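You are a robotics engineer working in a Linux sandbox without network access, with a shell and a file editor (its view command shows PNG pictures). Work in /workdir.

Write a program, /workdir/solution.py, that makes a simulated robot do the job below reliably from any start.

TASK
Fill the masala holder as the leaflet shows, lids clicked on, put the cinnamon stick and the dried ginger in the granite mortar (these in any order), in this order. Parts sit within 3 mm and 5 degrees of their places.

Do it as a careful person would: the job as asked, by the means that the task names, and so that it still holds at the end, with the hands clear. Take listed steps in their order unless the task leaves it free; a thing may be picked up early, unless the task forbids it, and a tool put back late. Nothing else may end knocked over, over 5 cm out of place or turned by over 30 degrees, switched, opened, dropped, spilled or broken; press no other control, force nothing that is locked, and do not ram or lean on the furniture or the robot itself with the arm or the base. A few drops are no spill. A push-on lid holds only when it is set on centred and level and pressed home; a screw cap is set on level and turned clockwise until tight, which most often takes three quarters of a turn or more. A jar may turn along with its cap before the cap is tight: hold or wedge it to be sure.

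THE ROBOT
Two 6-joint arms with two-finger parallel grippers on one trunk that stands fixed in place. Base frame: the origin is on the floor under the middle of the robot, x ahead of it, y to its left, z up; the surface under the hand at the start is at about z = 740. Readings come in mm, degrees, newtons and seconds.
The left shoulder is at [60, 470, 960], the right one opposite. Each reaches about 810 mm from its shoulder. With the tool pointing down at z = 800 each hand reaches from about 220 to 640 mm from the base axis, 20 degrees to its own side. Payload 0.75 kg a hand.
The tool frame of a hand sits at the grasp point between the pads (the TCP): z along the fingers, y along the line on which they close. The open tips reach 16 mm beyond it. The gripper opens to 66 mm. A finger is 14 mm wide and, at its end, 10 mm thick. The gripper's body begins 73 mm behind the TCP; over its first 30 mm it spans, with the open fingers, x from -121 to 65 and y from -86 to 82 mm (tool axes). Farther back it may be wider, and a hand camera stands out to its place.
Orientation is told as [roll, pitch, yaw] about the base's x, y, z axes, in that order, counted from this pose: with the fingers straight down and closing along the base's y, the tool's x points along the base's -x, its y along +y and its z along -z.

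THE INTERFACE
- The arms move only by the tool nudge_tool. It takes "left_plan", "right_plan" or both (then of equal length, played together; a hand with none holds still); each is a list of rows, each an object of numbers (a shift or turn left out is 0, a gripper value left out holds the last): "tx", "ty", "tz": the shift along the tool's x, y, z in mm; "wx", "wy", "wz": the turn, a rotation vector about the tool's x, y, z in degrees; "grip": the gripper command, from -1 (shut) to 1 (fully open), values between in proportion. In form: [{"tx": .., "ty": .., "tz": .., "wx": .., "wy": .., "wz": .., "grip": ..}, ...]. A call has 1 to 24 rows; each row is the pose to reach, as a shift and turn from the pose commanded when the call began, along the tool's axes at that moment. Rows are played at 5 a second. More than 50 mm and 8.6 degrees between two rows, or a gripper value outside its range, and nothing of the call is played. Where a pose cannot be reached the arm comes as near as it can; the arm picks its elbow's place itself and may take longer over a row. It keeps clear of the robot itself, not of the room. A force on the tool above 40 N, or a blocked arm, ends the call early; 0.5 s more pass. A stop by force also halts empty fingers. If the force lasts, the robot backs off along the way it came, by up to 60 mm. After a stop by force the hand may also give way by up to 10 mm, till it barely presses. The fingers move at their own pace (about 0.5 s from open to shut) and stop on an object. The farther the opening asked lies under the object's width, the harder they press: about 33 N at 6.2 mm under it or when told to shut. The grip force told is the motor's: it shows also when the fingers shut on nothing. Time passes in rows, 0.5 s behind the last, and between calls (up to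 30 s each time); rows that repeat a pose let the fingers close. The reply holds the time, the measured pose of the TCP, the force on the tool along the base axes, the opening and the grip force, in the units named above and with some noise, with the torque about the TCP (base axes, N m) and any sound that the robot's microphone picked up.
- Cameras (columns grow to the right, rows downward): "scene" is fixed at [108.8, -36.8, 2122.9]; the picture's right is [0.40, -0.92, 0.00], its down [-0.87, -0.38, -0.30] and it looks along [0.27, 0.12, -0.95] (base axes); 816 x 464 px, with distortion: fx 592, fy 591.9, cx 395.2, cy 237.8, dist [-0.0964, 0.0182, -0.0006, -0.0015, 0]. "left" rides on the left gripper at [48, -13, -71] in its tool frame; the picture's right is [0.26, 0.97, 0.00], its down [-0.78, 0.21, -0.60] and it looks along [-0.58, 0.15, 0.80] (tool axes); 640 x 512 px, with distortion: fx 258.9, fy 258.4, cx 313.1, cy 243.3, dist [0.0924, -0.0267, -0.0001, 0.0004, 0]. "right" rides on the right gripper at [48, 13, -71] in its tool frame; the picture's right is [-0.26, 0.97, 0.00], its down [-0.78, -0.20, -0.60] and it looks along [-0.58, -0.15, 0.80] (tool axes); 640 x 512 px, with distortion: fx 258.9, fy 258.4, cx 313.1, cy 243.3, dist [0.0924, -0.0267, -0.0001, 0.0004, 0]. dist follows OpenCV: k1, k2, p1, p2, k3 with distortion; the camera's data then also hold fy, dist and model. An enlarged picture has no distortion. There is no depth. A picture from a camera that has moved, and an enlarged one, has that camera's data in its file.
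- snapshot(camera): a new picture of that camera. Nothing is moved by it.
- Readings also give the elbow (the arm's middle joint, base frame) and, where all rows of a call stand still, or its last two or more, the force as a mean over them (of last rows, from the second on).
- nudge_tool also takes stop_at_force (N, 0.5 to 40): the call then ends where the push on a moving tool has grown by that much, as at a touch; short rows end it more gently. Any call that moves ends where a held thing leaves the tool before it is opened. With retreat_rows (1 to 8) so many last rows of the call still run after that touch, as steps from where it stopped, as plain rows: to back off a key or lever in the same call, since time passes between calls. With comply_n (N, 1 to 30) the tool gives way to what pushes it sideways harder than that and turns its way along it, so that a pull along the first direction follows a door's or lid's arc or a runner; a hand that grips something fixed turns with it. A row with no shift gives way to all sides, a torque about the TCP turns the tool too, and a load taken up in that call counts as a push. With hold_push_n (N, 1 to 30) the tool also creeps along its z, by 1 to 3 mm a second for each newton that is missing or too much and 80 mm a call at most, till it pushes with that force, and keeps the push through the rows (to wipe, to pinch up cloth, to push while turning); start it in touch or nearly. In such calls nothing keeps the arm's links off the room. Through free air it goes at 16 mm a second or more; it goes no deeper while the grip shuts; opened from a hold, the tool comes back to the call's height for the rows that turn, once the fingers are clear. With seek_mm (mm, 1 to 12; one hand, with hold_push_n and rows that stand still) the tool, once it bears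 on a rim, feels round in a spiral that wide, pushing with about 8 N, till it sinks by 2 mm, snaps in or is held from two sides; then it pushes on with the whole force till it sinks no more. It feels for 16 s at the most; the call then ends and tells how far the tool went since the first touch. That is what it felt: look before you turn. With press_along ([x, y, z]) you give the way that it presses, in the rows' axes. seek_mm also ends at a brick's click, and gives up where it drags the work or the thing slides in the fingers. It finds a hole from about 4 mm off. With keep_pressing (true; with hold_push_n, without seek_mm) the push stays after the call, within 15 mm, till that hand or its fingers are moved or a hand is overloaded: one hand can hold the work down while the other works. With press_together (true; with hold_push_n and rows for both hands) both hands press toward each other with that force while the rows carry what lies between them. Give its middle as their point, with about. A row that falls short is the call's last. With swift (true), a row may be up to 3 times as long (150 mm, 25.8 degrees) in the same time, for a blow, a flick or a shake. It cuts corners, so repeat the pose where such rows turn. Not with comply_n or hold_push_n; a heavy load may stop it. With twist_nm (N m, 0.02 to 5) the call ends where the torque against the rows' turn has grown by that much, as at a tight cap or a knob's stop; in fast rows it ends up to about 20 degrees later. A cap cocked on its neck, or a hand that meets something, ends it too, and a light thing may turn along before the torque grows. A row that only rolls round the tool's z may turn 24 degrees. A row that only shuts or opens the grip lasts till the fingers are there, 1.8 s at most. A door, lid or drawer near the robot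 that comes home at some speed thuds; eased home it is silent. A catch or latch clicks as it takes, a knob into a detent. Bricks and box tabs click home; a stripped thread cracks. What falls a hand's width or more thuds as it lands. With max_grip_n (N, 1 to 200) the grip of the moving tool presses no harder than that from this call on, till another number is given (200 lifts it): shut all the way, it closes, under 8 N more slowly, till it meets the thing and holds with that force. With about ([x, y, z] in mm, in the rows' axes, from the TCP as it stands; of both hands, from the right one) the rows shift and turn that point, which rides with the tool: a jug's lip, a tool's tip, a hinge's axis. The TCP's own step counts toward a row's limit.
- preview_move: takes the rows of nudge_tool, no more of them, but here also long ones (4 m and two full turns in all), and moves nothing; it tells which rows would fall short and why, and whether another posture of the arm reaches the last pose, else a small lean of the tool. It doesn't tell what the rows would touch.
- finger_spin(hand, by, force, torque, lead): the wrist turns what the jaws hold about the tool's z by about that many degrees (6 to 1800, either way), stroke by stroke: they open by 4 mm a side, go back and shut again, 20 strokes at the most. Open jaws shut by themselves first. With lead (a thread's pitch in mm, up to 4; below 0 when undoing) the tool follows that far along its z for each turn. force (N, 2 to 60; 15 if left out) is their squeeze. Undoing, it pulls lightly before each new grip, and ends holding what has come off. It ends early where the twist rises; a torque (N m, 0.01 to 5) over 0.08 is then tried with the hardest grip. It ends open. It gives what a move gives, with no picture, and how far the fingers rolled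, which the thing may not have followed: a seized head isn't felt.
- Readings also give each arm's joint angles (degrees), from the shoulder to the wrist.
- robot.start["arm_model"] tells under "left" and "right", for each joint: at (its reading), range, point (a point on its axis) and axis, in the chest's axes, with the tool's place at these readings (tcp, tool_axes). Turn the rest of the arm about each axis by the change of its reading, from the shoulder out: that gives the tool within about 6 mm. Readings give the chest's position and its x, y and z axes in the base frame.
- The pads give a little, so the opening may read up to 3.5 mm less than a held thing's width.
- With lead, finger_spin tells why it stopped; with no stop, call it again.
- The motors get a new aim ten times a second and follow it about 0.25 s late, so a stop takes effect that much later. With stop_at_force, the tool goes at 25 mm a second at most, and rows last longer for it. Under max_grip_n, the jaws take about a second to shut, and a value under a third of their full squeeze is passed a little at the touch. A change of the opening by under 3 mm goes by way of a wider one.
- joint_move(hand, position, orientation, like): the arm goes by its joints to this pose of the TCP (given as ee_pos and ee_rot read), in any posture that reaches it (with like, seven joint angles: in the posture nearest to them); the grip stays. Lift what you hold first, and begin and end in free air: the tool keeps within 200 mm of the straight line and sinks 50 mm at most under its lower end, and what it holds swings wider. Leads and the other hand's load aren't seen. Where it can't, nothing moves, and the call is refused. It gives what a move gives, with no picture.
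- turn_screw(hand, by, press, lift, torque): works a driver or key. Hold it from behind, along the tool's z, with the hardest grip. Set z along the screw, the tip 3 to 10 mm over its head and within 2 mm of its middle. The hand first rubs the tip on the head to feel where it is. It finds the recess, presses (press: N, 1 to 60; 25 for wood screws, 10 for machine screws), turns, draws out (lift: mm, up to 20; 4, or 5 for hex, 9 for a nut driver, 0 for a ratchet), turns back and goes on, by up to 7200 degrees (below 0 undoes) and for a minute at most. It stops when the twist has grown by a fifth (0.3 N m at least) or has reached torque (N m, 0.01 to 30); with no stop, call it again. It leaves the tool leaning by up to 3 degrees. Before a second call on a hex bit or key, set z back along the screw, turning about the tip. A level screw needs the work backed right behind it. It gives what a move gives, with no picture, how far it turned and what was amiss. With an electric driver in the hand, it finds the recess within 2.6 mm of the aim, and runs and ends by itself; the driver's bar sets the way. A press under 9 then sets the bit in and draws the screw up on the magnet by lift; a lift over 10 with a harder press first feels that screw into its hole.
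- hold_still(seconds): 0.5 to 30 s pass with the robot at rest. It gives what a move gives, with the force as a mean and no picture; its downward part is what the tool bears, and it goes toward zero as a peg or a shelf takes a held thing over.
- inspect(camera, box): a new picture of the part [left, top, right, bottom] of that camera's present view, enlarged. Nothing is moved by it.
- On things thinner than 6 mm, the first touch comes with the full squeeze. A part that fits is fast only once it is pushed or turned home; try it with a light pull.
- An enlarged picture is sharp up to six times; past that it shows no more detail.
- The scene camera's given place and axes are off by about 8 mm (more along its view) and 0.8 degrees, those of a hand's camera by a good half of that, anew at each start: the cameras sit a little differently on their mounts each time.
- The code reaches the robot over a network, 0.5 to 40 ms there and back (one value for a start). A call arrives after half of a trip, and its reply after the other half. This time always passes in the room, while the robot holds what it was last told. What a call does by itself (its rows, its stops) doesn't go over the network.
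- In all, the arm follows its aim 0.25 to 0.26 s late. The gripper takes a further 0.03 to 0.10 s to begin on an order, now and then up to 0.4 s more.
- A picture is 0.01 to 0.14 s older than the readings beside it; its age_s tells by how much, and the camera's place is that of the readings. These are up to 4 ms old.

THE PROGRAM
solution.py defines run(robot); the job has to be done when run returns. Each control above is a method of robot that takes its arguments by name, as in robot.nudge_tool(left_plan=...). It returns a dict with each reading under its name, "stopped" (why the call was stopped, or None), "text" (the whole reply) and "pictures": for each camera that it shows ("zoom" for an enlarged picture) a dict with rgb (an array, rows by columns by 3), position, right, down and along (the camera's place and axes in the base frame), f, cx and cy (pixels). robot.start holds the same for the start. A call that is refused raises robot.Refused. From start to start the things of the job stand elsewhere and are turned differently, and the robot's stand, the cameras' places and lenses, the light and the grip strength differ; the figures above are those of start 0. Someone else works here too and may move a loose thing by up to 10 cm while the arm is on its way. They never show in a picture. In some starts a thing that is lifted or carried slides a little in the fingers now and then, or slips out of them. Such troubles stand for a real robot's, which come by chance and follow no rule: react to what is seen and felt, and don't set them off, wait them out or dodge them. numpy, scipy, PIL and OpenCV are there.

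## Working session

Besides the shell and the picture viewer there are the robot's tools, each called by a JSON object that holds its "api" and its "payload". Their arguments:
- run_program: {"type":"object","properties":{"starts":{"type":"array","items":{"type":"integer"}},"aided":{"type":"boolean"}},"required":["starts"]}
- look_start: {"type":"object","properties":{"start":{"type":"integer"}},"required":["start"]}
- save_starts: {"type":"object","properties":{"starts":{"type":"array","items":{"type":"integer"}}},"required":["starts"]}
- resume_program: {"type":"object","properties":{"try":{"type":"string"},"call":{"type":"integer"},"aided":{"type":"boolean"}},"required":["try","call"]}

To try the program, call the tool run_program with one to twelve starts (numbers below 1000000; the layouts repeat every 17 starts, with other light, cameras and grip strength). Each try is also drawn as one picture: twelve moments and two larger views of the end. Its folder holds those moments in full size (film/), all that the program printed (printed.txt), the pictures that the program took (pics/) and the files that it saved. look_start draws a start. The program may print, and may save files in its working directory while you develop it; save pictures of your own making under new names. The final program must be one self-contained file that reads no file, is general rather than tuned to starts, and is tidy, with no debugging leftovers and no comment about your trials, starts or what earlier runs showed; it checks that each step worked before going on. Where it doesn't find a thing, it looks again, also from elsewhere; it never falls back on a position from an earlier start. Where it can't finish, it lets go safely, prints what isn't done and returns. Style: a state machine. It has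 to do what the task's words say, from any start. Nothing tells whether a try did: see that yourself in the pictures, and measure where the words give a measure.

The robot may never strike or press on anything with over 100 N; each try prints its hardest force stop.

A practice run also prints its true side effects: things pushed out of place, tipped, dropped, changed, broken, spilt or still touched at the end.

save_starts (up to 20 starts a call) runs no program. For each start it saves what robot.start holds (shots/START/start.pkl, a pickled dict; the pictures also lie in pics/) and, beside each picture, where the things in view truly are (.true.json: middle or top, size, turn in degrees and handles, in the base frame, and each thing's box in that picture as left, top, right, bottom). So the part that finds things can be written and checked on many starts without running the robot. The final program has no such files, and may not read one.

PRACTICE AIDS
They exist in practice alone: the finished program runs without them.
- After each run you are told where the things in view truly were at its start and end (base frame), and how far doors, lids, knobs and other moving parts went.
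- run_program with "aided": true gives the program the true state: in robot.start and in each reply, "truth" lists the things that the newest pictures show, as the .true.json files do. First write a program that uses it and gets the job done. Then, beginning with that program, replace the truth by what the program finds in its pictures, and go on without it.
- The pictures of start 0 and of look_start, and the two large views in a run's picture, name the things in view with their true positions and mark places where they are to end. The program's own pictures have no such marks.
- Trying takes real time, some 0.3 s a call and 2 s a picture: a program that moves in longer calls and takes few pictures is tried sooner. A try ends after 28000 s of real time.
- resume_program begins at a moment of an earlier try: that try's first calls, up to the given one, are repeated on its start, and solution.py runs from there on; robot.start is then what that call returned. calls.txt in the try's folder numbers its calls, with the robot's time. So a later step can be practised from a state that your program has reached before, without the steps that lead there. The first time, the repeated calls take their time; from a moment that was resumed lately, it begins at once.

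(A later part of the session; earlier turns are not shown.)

```bash
cd /workdir; ls; wc -l src/*
```

```text
dev
pics
py
runs
shots
solution.py
src
start0
  102 src/00_geometry.py
  234 src/10_picture.py
  220 src/20_things.py
  292 src/30_survey.py
  271 src/40_arm.py
   87 src/45_sight.py
  412 src/50_plan.py
  409 src/60_job.py
 2027 total
```

```bash
cd /workdir; cat src/60_job.py
```

```text
# ---------------------------------------------------------------- the job

MOST_SETBACKS, MOST_MOVES = 8, 90
FEELING = [np.zeros(3)] * 2 + [radius * rot_z(angle + radius)[:, 0]
                               for radius in (1.3, 2.6, 4.0) for angle in np.arange(6) * np.pi / 3]


class Setback(Exception):
    """A step did not work out; the job looks afresh and goes on from what it sees."""


class Job:
    """The state machine: each state is a method that returns the next one.

    wake - survey - calibrate - survey, and then for each thing
    choose - approach - grasp - carry - aim - insert - press - release - check - survey.
    A step that fails leads by way of recover to a new survey.
    """

    def __init__(self, robot):
        self.robot = robot
        self.arms = [Arm(robot, hand) for hand in SIDES]
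        self.world = World()
        self.boxes = zoom_boxes(Picture.of(robot.start["pictures"]["scene"]))
        self.done, self.checked, self.searched_for = [], set(), set()
        self.move = self.held = self.away = self.calibrated_on = None
        self.setbacks = self.moves = self.tries = 0

    def run(self):
        state = self.wake
        while state:
            note('%6.1f' % max(arm.reply['time_s'] for arm in self.arms), state.__name__)  #DEV
            try:
                state = state()
            except (Setback, Stopped, self.robot.Refused) as trouble:
                note('SETBACK', repr(trouble))  #DEV
                print("Setback:", trouble)
                self.setbacks += 1
                state = self.recover if self.setbacks < 2 * MOST_SETBACKS else None
        for seat in SEATS:
            if seat not in self.done:
                print("Not done:", seat.title)

    # What is known

    def planner(self):
        return Planner(self.arms, self.world, self.done)

    def sight(self, arm):
        return Sight(arm, self.world.things + self.planner().placed, self.held)

    def shortage(self, name):
        """How many more things of this name are still needed than are seen lying about."""
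        return sum(seat.name == name for seat in self.planner().left) - len(self.world.named(name))

    def missing(self):
        return {seat.name for seat in SEATS if self.shortage(seat.name) > 0}

    def holding(self):
        return self.held is not None and -6 < self.move.arm.opening - GRIPS[self.held.kind_name].width < 5

    def tool_over(self, height):
        """The tool's pose that has the held thing this high over the place where it is to end."""
        return shifted(self.move.end, UP * height) @ inverse(self.held.pose)

    def height_over(self):
        return (self.move.arm.tool @ self.held.pose)[2, 3] - self.move.end[2, 3]

    # Ways of the arms; only one at a time is away from its resting place

    def travel(self, arm, goal, **options):
        if self.away not in (None, arm):
            self.park()
        self.away = arm
        arm.run_along(route(arm, goal, self.planner().terrain(), self.held), 36 if self.held is None else 24, **options)

    def park(self):
        if self.away is not None:
            self.travel(self.away, self.away.model.tool(self.away.resting(90 * DEG)))
            self.away = None

    # States that find things out

    def wake(self):
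        for arm in self.arms:
            arm.jump(pose((330, 380 * arm.side, 1030), aimed(0, 0)))
            arm.sweep(arm.resting(40 * DEG), opening=WIDE_OPEN)
            arm.sweep(arm.resting(90 * DEG))
        return self.survey

    def survey(self):
        """See from above where everything is, and whether all that was put in place is there."""
        self.park()
        tiles = [Picture.of(self.robot.inspect(camera="scene", box=box)["pictures"]["zoom"]) for box in self.boxes]
        snap_count(len(tiles))  #DEV
        if not self.world.take_in(stitch(tiles)):
            raise Setback("the holder is not in sight")
        for seat in self.world.update(self.done):
            note('    not shown', seat.title, seat in self.checked, self.shortage(seat.name))  #DEV
            if seat not in self.checked or self.shortage(seat.name) < 0:
                self.done.remove(seat)
        if set(self.done) - self.checked:
            self.setbacks = 0
        self.checked = set(self.done)
        note('   ', snap_count(0), 'holder', self.world.holder[:2, 3], '%.1f' % (yaw_of(self.world.holder) / DEG), ' '.join('%s(%.0f,%.0f,%.0f/%.0f)' % (t.name[:3], *t.pose[:3, 3], lean_of(t.pose) / DEG) for t in self.world.things))  #DEV
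        if self.calibrated_on is not None:
            if np.abs(as_step(inverse(self.calibrated_on) @ self.world.holder) / spread(2, 0.7)).max() > 1:
                for arm in self.arms:
                    arm.model.forget()
            self.calibrated_on = None
        return self.choose if all(arm.model.views for arm in self.arms) else self.calibrate

    def calibrate(self):
        """Learn each arm's errors from pictures of the holder."""
        self.moves += 1
        if self.setbacks >= MOST_SETBACKS or self.moves > MOST_MOVES:
            return self.finish
        holder = self.calibrated_on = self.world.holder
        for arm in self.arms:
            model, worst = arm.model, 0
            for goal in itertools.islice(viewpoints(arm, self.planner().terrain()), 0 if model.views else 12):
                self.travel(arm, goal)
                sight = self.sight(arm)
                fit = sight.holder(holder, *((spread(15, 3), 21, 2) if model.views else (spread(25, 5), 50, 6)))
                fit = sight.holder(fit.pose, spread(15, 3))
                if fit.support > 0.5 and fit.count > 100:
                    model.views.append((arm.joints, holder @ inverse(fit.pose) @ sight.picture.camera))
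                    arm.teak = teak_tone(sight.picture, fit.pose)
                    worst = model.solve()
                if len(model.views) == 7 or worst > 7:
                    break
            note('   ', arm.hand, len(model.views), 'worst %.1f' % worst, 'offsets', model.numbers[:6] / DEG, 'base', model.numbers[12:15], 'mount', model.numbers[15:18])  #DEV
            if len(model.views) < 4 or worst > 7:
                model.forget()
                raise Setback(f"the {arm.hand} hand's pictures of the holder do not agree")
        return self.survey

    def search(self):
        """Look with the hands' cameras for what the scene camera does not show."""
        self.searched_for |= self.missing()
        for arm in self.arms:
            for goal in overviews(arm, self.planner().terrain()):
                if self.missing():
                    self.travel(arm, goal)
                    self.world.add_from(stitch([arm.picture()]), arm.teak, self.missing(), self.done)
                    snap_count()  #DEV
        return self.choose

    def choose(self):
        planner = self.planner()
        self.moves, self.tries = self.moves + 1, 0
        if not planner.due or self.setbacks >= MOST_SETBACKS or self.moves > MOST_MOVES:
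            return self.finish
        if self.missing() - self.searched_for:
            return self.search
        pull = planner.pull()
        self.move = planner.room_for(pull) or pull if pull else planner.next_move()
        if self.move is None:
            self.searched_for = set()
            raise Setback(f"no way is seen to get the {planner.due[0].title}")
        if self.move is pull:
            return self.draw_holder
        note('   ', self.move.thing.name, self.move.arm.hand, 'to', self.move.seat and self.move.seat.title, 'tilt %.0f effort %.1f' % (np.arcsin(-self.move.grasp[2, 0]) / DEG, self.move.effort))  #DEV
        return self.approach

    # States that handle things

    def draw_holder(self):
        """Draw the holder a little nearer with the shut fingers."""
        pull = self.move
        arm = pull.arm
        self.travel(arm, shifted(pull.start, 70 * UP), opening=0)
        start = self.holder_seen(arm) @ inverse(self.world.holder) @ pull.start
        arm.glide(shifted(start, 20 * UP))
        arm.glide(start, 6, free=False)
        if arm.tool[2, 3] > start[2, 3] + 6:
            raise Setback("the fingers missed the hollow")
        way = (pull.end - pull.start)[:3, 3]
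        arm.glide(shifted(start, way + 3 * unit(way) - 3 * UP), 6, free=False)
        note('    pulled', arm.tool[:3, 3] - start[:3, 3], way, pull.holder[:2, 3], yaw_of(pull.holder) / DEG)  #DEV
        arm.glide(shifted(arm.tool, -8 * unit(way)), 6, free=False)
        arm.glide(shifted(arm.tool, 60 * UP), free=False)
        self.world.holder = pull.holder
        return self.survey

    def holder_seen(self, arm):
        """Where the hand's camera sees the holder; it looks again from higher up if it sees too little."""
        for reach in (6, 18):
            sight = self.sight(arm)
            fit = sight.holder(self.world.holder, spread((reach / 2, reach / 2, 2), (0.25, 0.25, reach / 6)), reach, 2)
            note('    holder', as_step(inverse(self.world.holder) @ fit.pose) / spread(1, 1), 'support %.2f %d' % (fit.support, fit.count))  #DEV
            if fit.support > 0.6 and fit.count > 18:
                return fit.pose
            arm.glide(shifted(arm.tool, 45 * UP))
        raise Setback("the holder is not where it was")

    def locate(self, reach):
        """Take the pose of the thing that is to be picked up from a picture of the hand's camera."""
        move = self.move
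        thing, kind = move.thing, move.thing.kind
        on_holder = within(self.world.holder, HOLDER_SIZE, move.start[:3, 3], -15)
        askew = on_holder or kind.round and len(self.world.leanings(move.start)) > 1
        sigma = spread((5, 5, 5 if on_holder else 2 if kind.round else 1),
                       (*[6 if askew else 0.3] * 2, 0.01 if kind.round else 4))
        fit = self.sight(move.arm).thing(thing, move.start, sigma, reach)
        note('    found', fit.pose[:3, 3] - move.start[:3, 3], 'lean %.1f (%.1f) yaw %.1f support %.2f %d' % (lean_of(fit.pose) / DEG, lean_of(move.start) / DEG, wrap(yaw_of(fit.pose) - yaw_of(move.start)) / DEG, fit.support, fit.count))  #DEV
        if fit.support < 0.75 * kind.least_support:
            self.world.things.remove(thing)
            raise Setback(f"the {thing.title} is not where it was")
        thing.pose = move.start = fit.pose
        return move.start @ move.grasp

    def approach(self):
        move = self.move
        goal = move.start @ move.grasp
        self.travel(move.arm, shifted(goal, UP * max(BOARD_TOP + 88 - goal[2, 3], 45)),
                    opening=GRIPS[move.thing.kind_name].opening)
        return self.grasp if joint_room(move.arm.model.rough_joints(self.locate(9))) > -0.5 * DEG else self.choose

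    def grasp(self):
        move = self.move
        arm, thing, grip = move.arm, move.thing, GRIPS[move.thing.kind_name]
        goal, pad = move.start @ move.grasp, 8 * UP
        arm.glide(shifted(goal, UP * (thing.kind.size[2] - grip.tips + 8)))
        goal = self.locate(0)
        arm.trim(pad, apply(goal, pad), 2.5, 2)
        arm.glide(goal, 10, free=False)
        arm.trim(pad, apply(goal, pad), 1.5, 3)
        if arm.tool[2, 3] > goal[2, 3] + 2.5:
            arm.sink(arm.tool[2, 3] - goal[2, 3])
        note('    at', (inverse(goal) @ arm.tool)[:3, 3], 'dz %.1f' % (arm.tool[2, 3] - goal[2, 3]), 'q2 %.1f q5 %.1f' % tuple(arm.joints[[1, 4]] / DEG))  #DEV
        if arm.tool[2, 3] > goal[2, 3] + 6:
            raise Setback(f"the fingers do not get down beside the {thing.title}")
        where = inverse(arm.tool) @ thing.pose
        where[1, 3] -= apply(where, move.grip_point)[1]
        arm.grip(0)
        note('    width', arm.opening, arm.reply[arm.hand + '_finger_force'])  #DEV
        self.held = Thing(thing.name, where)
        if not self.holding():
            raise Setback(f"the {thing.title} is not between the fingers")
        arm.load = thing.kind.mass
        self.world.things.remove(thing)
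        return self.carry

    def carry(self):
        move = self.move
        self.travel(move.arm, self.tool_over(18 + (move.seat.depth if move.seat else 0)))
        return self.aim

    def aim(self):
        """See how the thing sits in the fingers, and where exactly it has to go."""
        move = self.move
        arm, seat = move.arm, move.seat
        if not self.holding():
            raise Setback(f"the {self.held.title} has slipped out")
        planned = self.tool_over(0)
        sight = self.sight(arm)
        fit = sight.in_hand(move.grip_point)
        note('    in hand', as_step(inverse(self.held.pose) @ fit.pose) / spread(1, 1), 'support %.2f %d' % (fit.support, fit.count), 'width', arm.opening)  #DEV
        if fit.support > 0.7 * self.held.kind.least_support:
            self.held.pose = fit.pose
        if joint_room(arm.model.rough_joints(self.tool_over(0))) < -1.5 * DEG:
            if seat is not None:
                raise Setback(f"the {self.held.title} has shifted in the fingers")
            where = planned @ self.held.pose
            lowest = apply(where, self.held.kind.footprint(2))[:, 2].min()
            move.end = shifted(where, UP * (self.world.surface(where[:3, 3]) - lowest))
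        if seat is None:
            return self.set_down
        holder = self.holder_seen(arm)
        move.end = holder @ inverse(move.holder) @ move.end
        move.holder = holder
        if seat.name == "lid":
            tin = min((thing for thing in sight.things if thing.kind_name == "tin"), key=lambda thing: apart(thing.pose, move.end))
            below = move.end @ flat(0, 0, -41.5)
            fit = sight.thing(tin, below, spread((1.5, 1.5, 1), (0.3, 0.3, 0.01)))
            note('    tin', fit.pose[:3, 3] - below[:3, 3], 'support %.2f %d' % (fit.support, fit.count))  #DEV
            if fit.support > 0.3:
                move.end = shifted(move.end, (fit.pose - below)[:3, 3] * [1, 1, 0])
        return self.insert if seat.depth else self.set_down

    def set_down(self):
        self.move.arm.glide(self.tool_over(-1), 8, free=False)
        if self.height_over() > 2.5 and self.move.seat is None:
            self.move.arm.sink(min(self.height_over(), 6))
        note('    down', (self.move.arm.tool @ self.held.pose - self.move.end)[:3, 3], self.move.arm.reply[self.move.arm.hand + '_wrist_force'])  #DEV
        return self.release

    def insert(self):
        """Lower the thing into its seat; where it meets the rim, feel about for the way in."""
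        move = self.move
        arm, depth = move.arm, move.seat.depth
        foot, target = self.held.pose[:3, 3], move.end[:3, 3]
        def miss(): return (apply(arm.tool, foot) - target).round(1), round(lean_of(arm.tool @ self.held.pose) / DEG, 1), arm.reply[arm.hand + '_wrist_force'], arm.sounds  #DEV
        arm.sounds.clear()
        arm.glide(self.tool_over(depth + 6), 6)
        arm.trim(foot, target)
        note('    trimmed', *miss())  #DEV
        arm.sink(self.height_over() - depth + 7)
        note('    entered', *miss())  #DEV
        for offset in FEELING:
            if self.height_over() < depth - 3.5:
                arm.glide(self.tool_over(-2), 6, free=False)
                note('    down', *miss())  #DEV
                break
            arm.trim(foot, target + offset, 0.4, 2)
            note('    feel', offset[:2], *miss())  #DEV
        if self.height_over() < depth / 2 + 1:
            return self.press if move.seat.name == "lid" else self.release
        self.tries += 1
        if self.tries > 2:
            raise Setback(f"the {self.held.title} does not go in")
        arm.relax()
        arm.glide(self.tool_over(depth + 18), 8, free=False)
        return self.aim

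    def press(self):
        """Press the held lid down till it clicks, but not so hard that the fingers slide off it."""
        arm = self.move.arm
        for _ in range(7):
            if arm.clicked or self.height_over() < -4.5:
                break
            arm.push(3)
            note('    press', (arm.tool @ self.held.pose - self.move.end)[:3, 3], arm.reply[arm.hand + '_wrist_force'], arm.sounds)  #DEV
        return self.release

    def release(self):
        move = self.move
        arm = move.arm
        move.thing = Thing(self.held.name, arm.tool @ self.held.pose)
        self.world.things.append(move.thing)
        self.held, arm.load, self.tries = None, 0.0, 0
        arm.relax()
        arm.grip(arm.opening + 10)
        arm.glide(shifted(arm.tool, 45 * UP), free=False)
        return self.check if move.seat else self.survey

    def check(self):
        """See from close by whether the thing sits in its place."""
        move = self.move
        arm, thing, seat = move.arm, move.thing, move.seat
        if seat.depth:
            sight = self.sight(arm)
            holder = sight.holder(move.holder, spread((3, 3, 2), (0.25, 0.25, 1)), 6, 2)
            fit = sight.thing(thing, move.end, spread(4, (4, 4, 0.01 if thing.kind.round else 4)), 3)
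            off = inverse(holder.pose @ seat.pose) @ fit.pose
            note('    check', off[:3, 3], 'lean %.1f yaw %.1f' % (lean_of(off) / DEG, yaw_of(off) / DEG), 'support %.2f %d holder %.2f %d' % (fit.support, fit.count, holder.support, holder.count), arm.sounds)  #DEV
            seen = fit.support > thing.kind.least_support and holder.support > 0.5
            amiss = seen and (np.linalg.norm(off[:2, 3]) > 4.5 or off[2, 3] > 5.5 or lean_of(off) > 7 * DEG)
            thing.pose = self.world.holder @ seat.pose @ off if seen else thing.pose
            if seat.name == "lid" and not arm.clicked:
                return self.choose if amiss or self.tries else self.press_from_above
            if amiss and seat.name != "lid":
                return self.choose
            if seen:
                self.checked.add(seat)
                self.setbacks = 0
        self.world.things.remove(thing)
        self.done.append(seat)
        return self.survey

    def press_from_above(self):
        """Press a lid that lies on its tin home with the shut fingertips."""
        move = self.move
        arm = move.arm
        self.tries += 1
        rotation = arm.tool[:3, :3]
        tip = np.array([4.0 * np.sign(-rotation[2, 0]), 0, 16])
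        goal = pose(apply(move.end, 15 * UP) - rotation @ tip, rotation)
        arm.glide(shifted(goal, 12 * UP), 8, opening=0)
        arm.trim(tip, move.end[:3, 3], 1.5)
        arm.glide(shifted(goal, -UP), 5, free=False)
        for _ in range(8):
            if not arm.clicked:
                arm.push(4)
                note('    push', (arm.tool - goal)[:3, 3], arm.reply[arm.hand + '_wrist_force'], arm.sounds)  #DEV
        arm.relax()
        arm.glide(shifted(goal, 30 * UP), free=False)
        arm.grip(WIDE_OPEN)
        return self.check

    # States that end a step or the job

    def recover(self):
        """Take a thing that is still held back to where it came from; else let go and rise."""
        arm = self.away
        if arm is None:
            return self.survey if self.world.board is not None or self.setbacks < MOST_SETBACKS else None
        holding = self.holding()
        if not holding:
            self.held, arm.load = None, 0.0
        arm.relax()
        if not holding:
            arm.grip(min(arm.opening + 12, WIDE_OPEN))
        arm.glide(shifted(arm.tool, UP * np.clip(850 - arm.tool[2, 3], 15, 30 if holding else 70)), free=False)
        arm.resync()
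        if holding:
            self.move.end, self.move.seat = self.move.start, None
            return self.carry
        return self.survey

    def finish(self):
        self.park()


def run(robot):
    Job(robot).run()
```

```bash
cd /workdir; cat src/40_arm.py src/45_sight.py
```

```text
# ---------------------------------------------------------------- the arms

SIDES = {"left": 1, "right": -1}
UPPER_ARM, FOREARM, HAND = np.array([59.5, 0, 300]), 300.0, 199.75
LOWEST_JOINTS = np.array([-170, -95, 17, -150, 13, -165]) * DEG
HIGHEST_JOINTS = np.array([170, 69.3, 170, 150, 122, 165]) * DEG
STIFFNESS = np.array([3.4, 3.4, 3.4, 1.3, 1.3, 1.3]) / DEG


def shoulder(hand):
    return np.array([60.0, 470.0 * SIDES[hand], 960.0])


def chain(hand, joints):
    """The tool's pose, the six joint axes and a point on each of them."""
    base = rot_z(joints[0])
    elbow = shoulder(hand) + base @ rot_y(joints[1]) @ UPPER_ARM
    forearm = base @ rot_y(joints[1] + joints[2])
    wrist = elbow + FOREARM * forearm[:, 2]
    rolled = forearm @ rot_z(joints[3])
    rotation = rolled @ rot_y(joints[4]) @ rot_z(joints[5])
    axes = np.array([UP, base[:, 1], base[:, 1], forearm[:, 2], rolled[:, 1], rotation[:, 2]])
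    points = np.array([shoulder(hand), shoulder(hand), elbow, wrist, wrist, wrist])
    return pose(wrist + HAND * rotation[:, 2], rotation), axes, points


def forward(hand, joints):
    return chain(hand, joints)[0]


def backward(hand, tool):
    """The joint angles for a tool pose; the arm comes out stretched where that is too far."""
    x, y, z = tool[:3, 3] - HAND * tool[:3, 2] - shoulder(hand)
    upper, offset = np.linalg.norm(UPPER_ARM), np.arctan2(UPPER_ARM[0], UPPER_ARM[2])
    bend = np.arccos(np.clip((x * x + y * y + z * z - upper ** 2 - FOREARM ** 2) / (2 * upper * FOREARM), -1, 1))
    lean = np.arctan2(np.hypot(x, y), z) - np.arctan2(FOREARM * np.sin(bend), upper + FOREARM * np.cos(bend))
    heading = np.arctan2(y, x)
    wrist = (rot_z(heading) @ rot_y(lean + bend)).T @ tool[:3, :3]
    return np.array([heading, lean - offset, bend + offset, np.arctan2(wrist[1, 2], wrist[0, 2]),
                     np.arccos(np.clip(wrist[2, 2], -1, 1)), np.arctan2(wrist[2, 1], -wrist[2, 0])])


def joint_room(joints):
    return np.minimum(joints - LOWEST_JOINTS, HIGHEST_JOINTS - joints).min()


def torques(hand, joints, force, own_weight=True):
    """What the arm's weight and a force (N) on the tool do to each joint, in N m."""
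    tool, axes, points = chain(hand, joints)
    loads = [(tool[:3, 3], np.asarray(force, float), 6)]
    if own_weight:
        loads += [(points[1:3].mean(0), -12.8 * UP, 2), (points[2:4].mean(0), -9.8 * UP, 3),
                  (apply(tool, (-10, 0, -120)), -8.8 * UP, 6)]
    return sum((np.cross(place - points, pull) * axes).sum(1) * (np.arange(6) < count) for place, pull, count in loads) / 1000


def aimed(azimuth, tilt, roll=0.0):
    """The tool's rotation with the fingers tilted from straight down toward an azimuth."""
    return rot_z(azimuth) @ rot_y(np.pi - tilt) @ rot_z(roll)


class Calibration:
    """Where the hand and its camera truly are at given joint readings.

    The numbers: six joint offsets, the joints' give under load, a shift of the base and the camera's seat.
    """

    EXPECTED = np.r_[np.zeros(6), np.array([0, 0.05, 0.05, 0.5, 0.5, 0]) * DEG, np.zeros(9)]
    SPREAD = np.r_[np.full(6, 2 * DEG), np.array([1e-4, 0.05, 0.05, 0.3, 0.3, 1e-4]) * DEG, (15, 15, 2), spread(6, 0.45)]

    def __init__(self, hand, mount):
        self.hand, self.given_mount = hand, mount
        self.numbers, self.views = self.EXPECTED, []

    def forget(self):
        self.numbers, self.views = self.EXPECTED, []

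    @property
    def mount(self):
        return self.given_mount @ step(np.r_[self.given_mount[:3, :3].T @ self.numbers[15:18], self.numbers[18:]])

    def errors(self, joints, load):
        return self.numbers[:6] + self.numbers[6:12] * torques(self.hand, joints, -9.81 * load * UP)

    def tool(self, joints, load=0.0):
        return shifted(forward(self.hand, joints + self.errors(joints, load)), self.numbers[12:15])

    def joints(self, tool, load=0.0):
        true = backward(self.hand, shifted(tool, -self.numbers[12:15]))
        return true - self.errors(true - self.errors(true, load), load)

    def rough_joints(self, tool):
        return backward(self.hand, shifted(tool, -self.numbers[12:15])) - self.numbers[:6]

    def misses(self, numbers):
        self.numbers = numbers
        parts = [(numbers - self.EXPECTED) / self.SPREAD]
        parts += [as_step(inverse(self.tool(joints)) @ camera @ inverse(self.mount)) / spread(0.5, 0.15)
                  for joints, camera in self.views]
        return np.concatenate(parts)

    def solve(self):
        numbers = self.numbers
        for _ in range(3):
            misses = self.misses(numbers)
            slopes = np.array([self.misses(numbers + 1e-3 * nudge) - misses for nudge in np.diag(self.SPREAD)]).T / 1e-3
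            numbers = numbers - self.SPREAD * np.linalg.lstsq(slopes, misses, rcond=None)[0]
        return np.abs(self.misses(numbers)[len(numbers):]).max()


class Stopped(Exception):
    """A move ended early."""


def eased(count):
    """Fractions of a way that starts and ends gently."""
    even = np.arange(1, count + 1) / count
    return 0.3 * even + 0.7 * even ** 2 * (3 - 2 * even)


class Arm:
    """One arm. It is commanded joint by joint, so that each joint's friction can be allowed for."""

    def __init__(self, robot, hand):
        self.robot, self.hand, self.side = robot, hand, SIDES[hand]
        self.load, self.sounds, self.teak, self.in_step = 0.0, [], None, False
        self.learned = np.zeros((2, 6))
        self.take(robot.start)
        self.commanded = self.reading
        self.model = Calibration(hand, inverse(self.reading) @ Picture.of(robot.start["pictures"][hand]).camera)

    def take(self, reply):
        self.reply = reply
        swing = Rotation.from_euler("xyz", reply[self.hand + "_ee_rot"], degrees=True).as_matrix()
        self.reading = pose(reply[self.hand + "_ee_pos"], swing @ rot_y(np.pi))
        self.joints = backward(self.hand, self.reading)
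        self.opening = reply[self.hand + "_gripper_width"]
        self.sounds += re.findall("snap|click|pop", str(reply.get("heard")))

    @property
    def clicked(self):
        """Whether the last that was heard of a lid is that it went on."""
        return bool(self.sounds) and self.sounds[-1] != "pop"

    @property
    def tool(self):
        return self.model.tool(self.joints, self.load)

    @property
    def command(self):
        return backward(self.hand, self.commanded)

    def picture(self):
        picture = Picture.of(self.robot.snapshot(camera=self.hand)["pictures"][self.hand])
        self.reading = picture.camera @ inverse(self.model.given_mount)
        self.joints = backward(self.hand, self.reading)
        picture.camera = self.tool @ self.model.mount
        return picture

    def lag(self, joints, direction):
        """By how much the command must lead these joint angles, moving in this direction (-1..1 for each)."""
        weight = torques(self.hand, joints, -9.81 * self.load * UP)[1]
        rising = np.array([0.15, 0.1 - 0.05 * weight, -0.2, 0.1, 0, 0.1]) * DEG + self.learned[1]
        falling = np.array([-0.15, -0.9 - 0.2 * weight, -0.8, -0.1, -0.15, -0.1]) * DEG + self.learned[0]
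        return falling + (rising - falling) * (direction + 1) / 2

    def play(self, commands, opening=None, **options):
        """Play joint commands, one a row."""
        poses, last = [], self.commanded
        for joints in commands:
            goal = forward(self.hand, joints)
            gap = as_step(inverse(last) @ goal)
            count = int(max(np.linalg.norm(gap[:3]) / 49, np.linalg.norm(gap[3:]) / (8.4 * DEG))) + 1
            poses += [between(last, goal, (index + 1) / count) for index in range(count)]
            last = goal
        for first in range(0, len(poses), 24):
            part = poses[first:first + 24]
            steps = [as_step(inverse(self.commanded) @ goal) / spread(1, 1) for goal in part]
            rows = [dict(zip(("tx", "ty", "tz", "wx", "wy", "wz"), map(float, six))) for six in steps]
            if opening is not None:
                rows[0]["grip"] = float(np.clip(opening / 33 - 1, -1, 1))
            self.take(self.robot.nudge_tool(**{self.hand + "_plan": rows}, **options))
            self.commanded = part[-1]
            trace(self, part, opening)  #DEV
            if self.reply["stopped"]:
                note('    STOP', self.reply['text'][:300].replace('\n', ' | '))  #DEV
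                self.commanded, self.in_step = self.reading, False
                raise Stopped(self.reply["stopped"])

    def follow(self, path, free=True, **options):
        """Run through these joint angles, leading each joint by its lag. A move through free air teaches the lag."""
        commands, last, direction = [], self.joints, np.zeros(6)
        for joints in path:
            moving = np.abs(joints - last) > 0.08 * DEG
            if direction[1] < 0 and moving[1] and joints[1] > last[1]:
                commands += commands[-1:]
            direction = np.where(moving, np.sign(joints - last), direction)
            commands.append(joints + self.lag(joints, direction))
            last = np.where(moving, joints, last)
        self.play(commands, **options)
        if free:
            miss = np.clip(path[-1] - self.joints, -0.5 * DEG, 0.5 * DEG) * [0.3, 0.3, 0.15, 0, 0, 0]
            self.learned += miss * [direction < 0, direction > 0]

    def paced(self, poses, speed):
        """Joint angles, one set a row, for a gentle run through these tool poses at about speed (mm a row)."""
        joints = np.array([self.model.joints(where, self.load) for where in poses])
        joints[:, 2] = np.maximum(joints[:, 2], 17 * DEG)
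        shifts = np.linalg.norm(np.diff([where[:3, 3] for where in poses], axis=0), axis=1)
        swings = np.abs(np.diff(joints, axis=0)).max(1) / (0.18 * DEG)
        rows = np.r_[0, np.cumsum(np.maximum(shifts, swings) / speed + 1e-6)]
        times = rows[-1] * eased(int(rows[-1] * 1.3) + 2)
        return list(np.array([np.interp(times, rows, angles) for angles in joints.T]).T)

    def run_along(self, legs, speed, **options):
        self.follow([joints for poses in legs for joints in self.paced(poses, speed)], **options)

    def glide(self, goal, speed=14, **options):
        """Move the tool along a straight line."""
        self.run_along([[between(self.tool, goal, part) for part in np.linspace(0, 1, 8)]], speed, **options)

    def trim(self, point, target, tolerance=0.5, tries=5):
        """Bring a point of the tool over a target with the wrist alone, the other joints being too coarse for that."""
        for index in range(tries + 1):
            miss = (target - apply(self.tool, point))[:2]
            if np.linalg.norm(miss) < tolerance or index == tries:
                return np.linalg.norm(miss)
            tool, axes, points = chain(self.hand, self.joints)
            slopes = np.cross(axes, apply(tool, point) - points)[3:5, :2].T
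            change = np.linalg.solve(slopes.T @ slopes + 30 ** 2 * np.eye(2), slopes.T @ miss)
            self.play([self.command + np.r_[0, 0, 0, np.clip(change, -1.5 * DEG, 1.5 * DEG), 0]])

    def sink(self, depth):
        """Go down by a few mm from where the tool is, keeping whatever the wrist has been trimmed by."""
        lower = self.model.joints(shifted(self.tool, -UP * depth), self.load)
        change, command = lower - self.joints, self.command
        command[1] = (self.joints + self.lag(self.joints, 1 if change[1] > -0.1 * DEG else -1))[1]
        self.play([command + part * change for part in eased(2 + int(depth / 4))])

    def push(self, newtons):
        """Press down harder by this much."""
        self.play([self.command + torques(self.hand, self.joints, -newtons * UP, own_weight=False) / STIFFNESS])

    def relax(self):
        """Stop pressing on whatever the tool touches."""
        self.play([self.joints + self.lag(self.joints, 0)] * 2)

    def grip(self, opening):
        self.play([self.command] * 2, opening)

    def sweep(self, goal, **options):
        """Go straight to these joint angles."""
        count = int(np.abs(goal - self.joints).max() / (5 * DEG)) + 3
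        self.follow([self.joints + part * (goal - self.joints) for part in eased(count)], **options)

    def jump(self, goal):
        """Go to a pose that is given in full, so that the commanded pose is a known one again."""
        angles = Rotation.from_matrix(goal[:3, :3] @ rot_y(np.pi)).as_euler("xyz", degrees=True)
        self.take(self.robot.joint_move(hand=self.hand, position=goal[:3, 3].tolist(), orientation=angles.tolist(),
                                        like=list(self.reply[self.hand + "_joint angles"])))
        self.commanded, self.in_step = goal, True

    def resync(self):
        if not self.in_step:
            self.jump(shifted(self.reading, 15 * UP))

    def resting(self, heading):
        """Joint angles with the hand high and near the shoulder, turned inward by a heading."""
        return np.array([-heading * self.side, -10 * DEG, 95 * DEG, 0, 90 * DEG, 0])


# ---------------------------------------------------------------- what a hand's camera sees


class Sight:
    """One picture from a hand's camera, in which the holder and the things can be located."""

    def __init__(self, arm, things, held=None):
        self.picture = arm.picture()
        self.tool, self.opening = arm.tool, arm.opening
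        self.things = [thing for thing in things if apart(thing.pose, self.tool) < 260]
        self.held = held
        keep(what='sight', picture=(self.picture.focal, self.picture.centre, self.picture.camera, self.picture.distortion), tool=self.tool, opening=self.opening, hand=arm.hand, joints=arm.joints, things=[(t.name, t.pose.copy()) for t in self.things], held=held and (held.name, held.pose.copy()), number=snap_count())  #DEV

    def solids(self, without=None):
        solids = [(thing.kind.shape, thing.pose) for thing in self.things if thing is not without]
        if self.held is not None and self.held is not without:
            solids.append((self.held.kind.shape, self.tool @ self.held.pose))
        return solids + [(Fingers(self.opening), self.tool)]

    def holder(self, guess, sigma, reach=0, swing=0):
        """Fit the holder; with a reach (mm) and a swing (degrees) it is first searched for that widely."""
        eye = self.picture.camera[:3, 3]
        near = HOLDER_OUTLINE.moved(guess)
        near = near[np.linalg.norm(near.points - eye, axis=1) < 6 * (eye[2] - HOLDER_TOP)]
        visible = unhidden(near, eye, self.solids()).moved(inverse(guess))
        frame = pose(guess[:3, 3])
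        if not reach:
            return fit_outline(self.picture, visible.moved, guess, frame, sigma)
        shifts = np.arange(-reach, reach + 1, 3 + reach // 30)
        ranges = [shifts, shifts, np.linspace(-0.4, 0.4, 1 + 2 * (reach // 15)) * reach * (reach >= 15), [0], [0],
                  np.arange(-swing, swing + 0.1, 2) * DEG]
        return search_outline(self.picture, visible.moved, guess, frame, sigma, ranges, 4, 4)

    def thing(self, thing, guess, sigma, reach=0):
        """Fit a thing that lies about; with a reach (mm) it is first searched for that widely."""
        outline_at = outliner(thing.kind.shape, self.picture, self.solids(thing))
        frame = pose(apply(guess, UP * thing.kind.pivot))
        if not reach:
            return fit_outline(self.picture, outline_at, guess, frame, sigma)
        shifts = np.arange(-reach, reach + 0.1, 1.5)
        turns = [np.arange(-1, 2) * min(each, 7 * DEG) if each > 2 * DEG else [0] for each in sigma[3:]]
        return search_outline(self.picture, outline_at, guess, frame, sigma, [shifts, shifts, [0], *turns], 3)

    def in_hand(self, point):
        """Fit the held thing, which can slide between the pads and turn about the held point; in the tool's frame."""
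        outline_at = outliner(self.held.kind.shape, self.picture, self.solids(self.held)[-1:])
        frame, guess = self.tool @ pose(apply(self.held.pose, point)), self.tool @ self.held.pose
        fits = []
        for reach, swing in ((6, 8), (15, 28)):
            shifts, sigma = np.arange(-reach, reach + 0.1, 1.5), spread((reach / 2, 0.8, reach / 2), (1, 0.6 * swing, 1))
            ranges = [shifts, [0], shifts, [0], np.arange(-swing, swing + 1, 4) * DEG, [0]]
            fits.append(search_outline(self.picture, outline_at, guess, frame, sigma, ranges, 4))
        note('      narrow %.2f wide %.2f' % (fits[0].strength, fits[1].strength), as_step(inverse(fits[0].pose) @ fits[1].pose) / spread(1, 1)) if abs(fits[1].strength / (fits[0].strength + 1e-9) - 1.5) < 0.4 else 0  #DEV
        fit = fits[fits[1].strength > 1.3 * fits[0].strength]
        fit.pose = inverse(self.tool) @ fit.pose
        return fit


def overviews(arm, terrain):
    """Tool poses from which the hand's camera looks down on the arm's side of the work area."""
    for x, y in ((330, 400), (520, 400), (520, 130), (330, 130)):
        position = np.array([x, y * arm.side, 930.0])
        tool = pose(position, aimed(bearing_of(arm, position), -15 * DEG))
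        if strain(arm, tool) < np.inf and terrain.hand_clearance(tool, finger_points(WIDE_OPEN)) > 30:
            yield tool


def viewpoints(arm, terrain):
    """Tool poses from which the hand's camera sees the holder; each differs most from those before it."""
    holder, poses = terrain.world.holder[:3, 3], []
    toward = unit((holder - shoulder(arm.hand)) * [1, 1, 0])
    bearing = np.arctan2(toward[1], toward[0])
    for azimuth, tilt, roll, distance in itertools.product((-40, 0, 40), (-5, 10, 25), (-75, -35, 0, 35, 75), (175, 230, 290)):
        camera = pose(rotation=aimed(bearing + azimuth * DEG, tilt * DEG, roll * DEG)) @ arm.model.mount
        camera[:3, 3] = holder - 35 * toward - distance * camera[:3, 2]
        tool = camera @ inverse(arm.model.mount)
        if camera[2, 2] < -0.55 and strain(arm, tool) < 2.5 and terrain.hand_clearance(tool, finger_points(WIDE_OPEN)) > 45:
            poses.append(tool)
    poses.sort(key=lambda tool: strain(arm, tool))
    joints = np.array([arm.model.rough_joints(tool) for tool in poses])
    gaps = np.full(len(poses), np.inf)
    for _ in poses:
        index = gaps.argmax()
        yield poses[index]
        gaps = np.minimum(gaps, np.linalg.norm((joints - joints[index]) * [2, 1.5, 1, 1, 1, 0.7], axis=1))
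```

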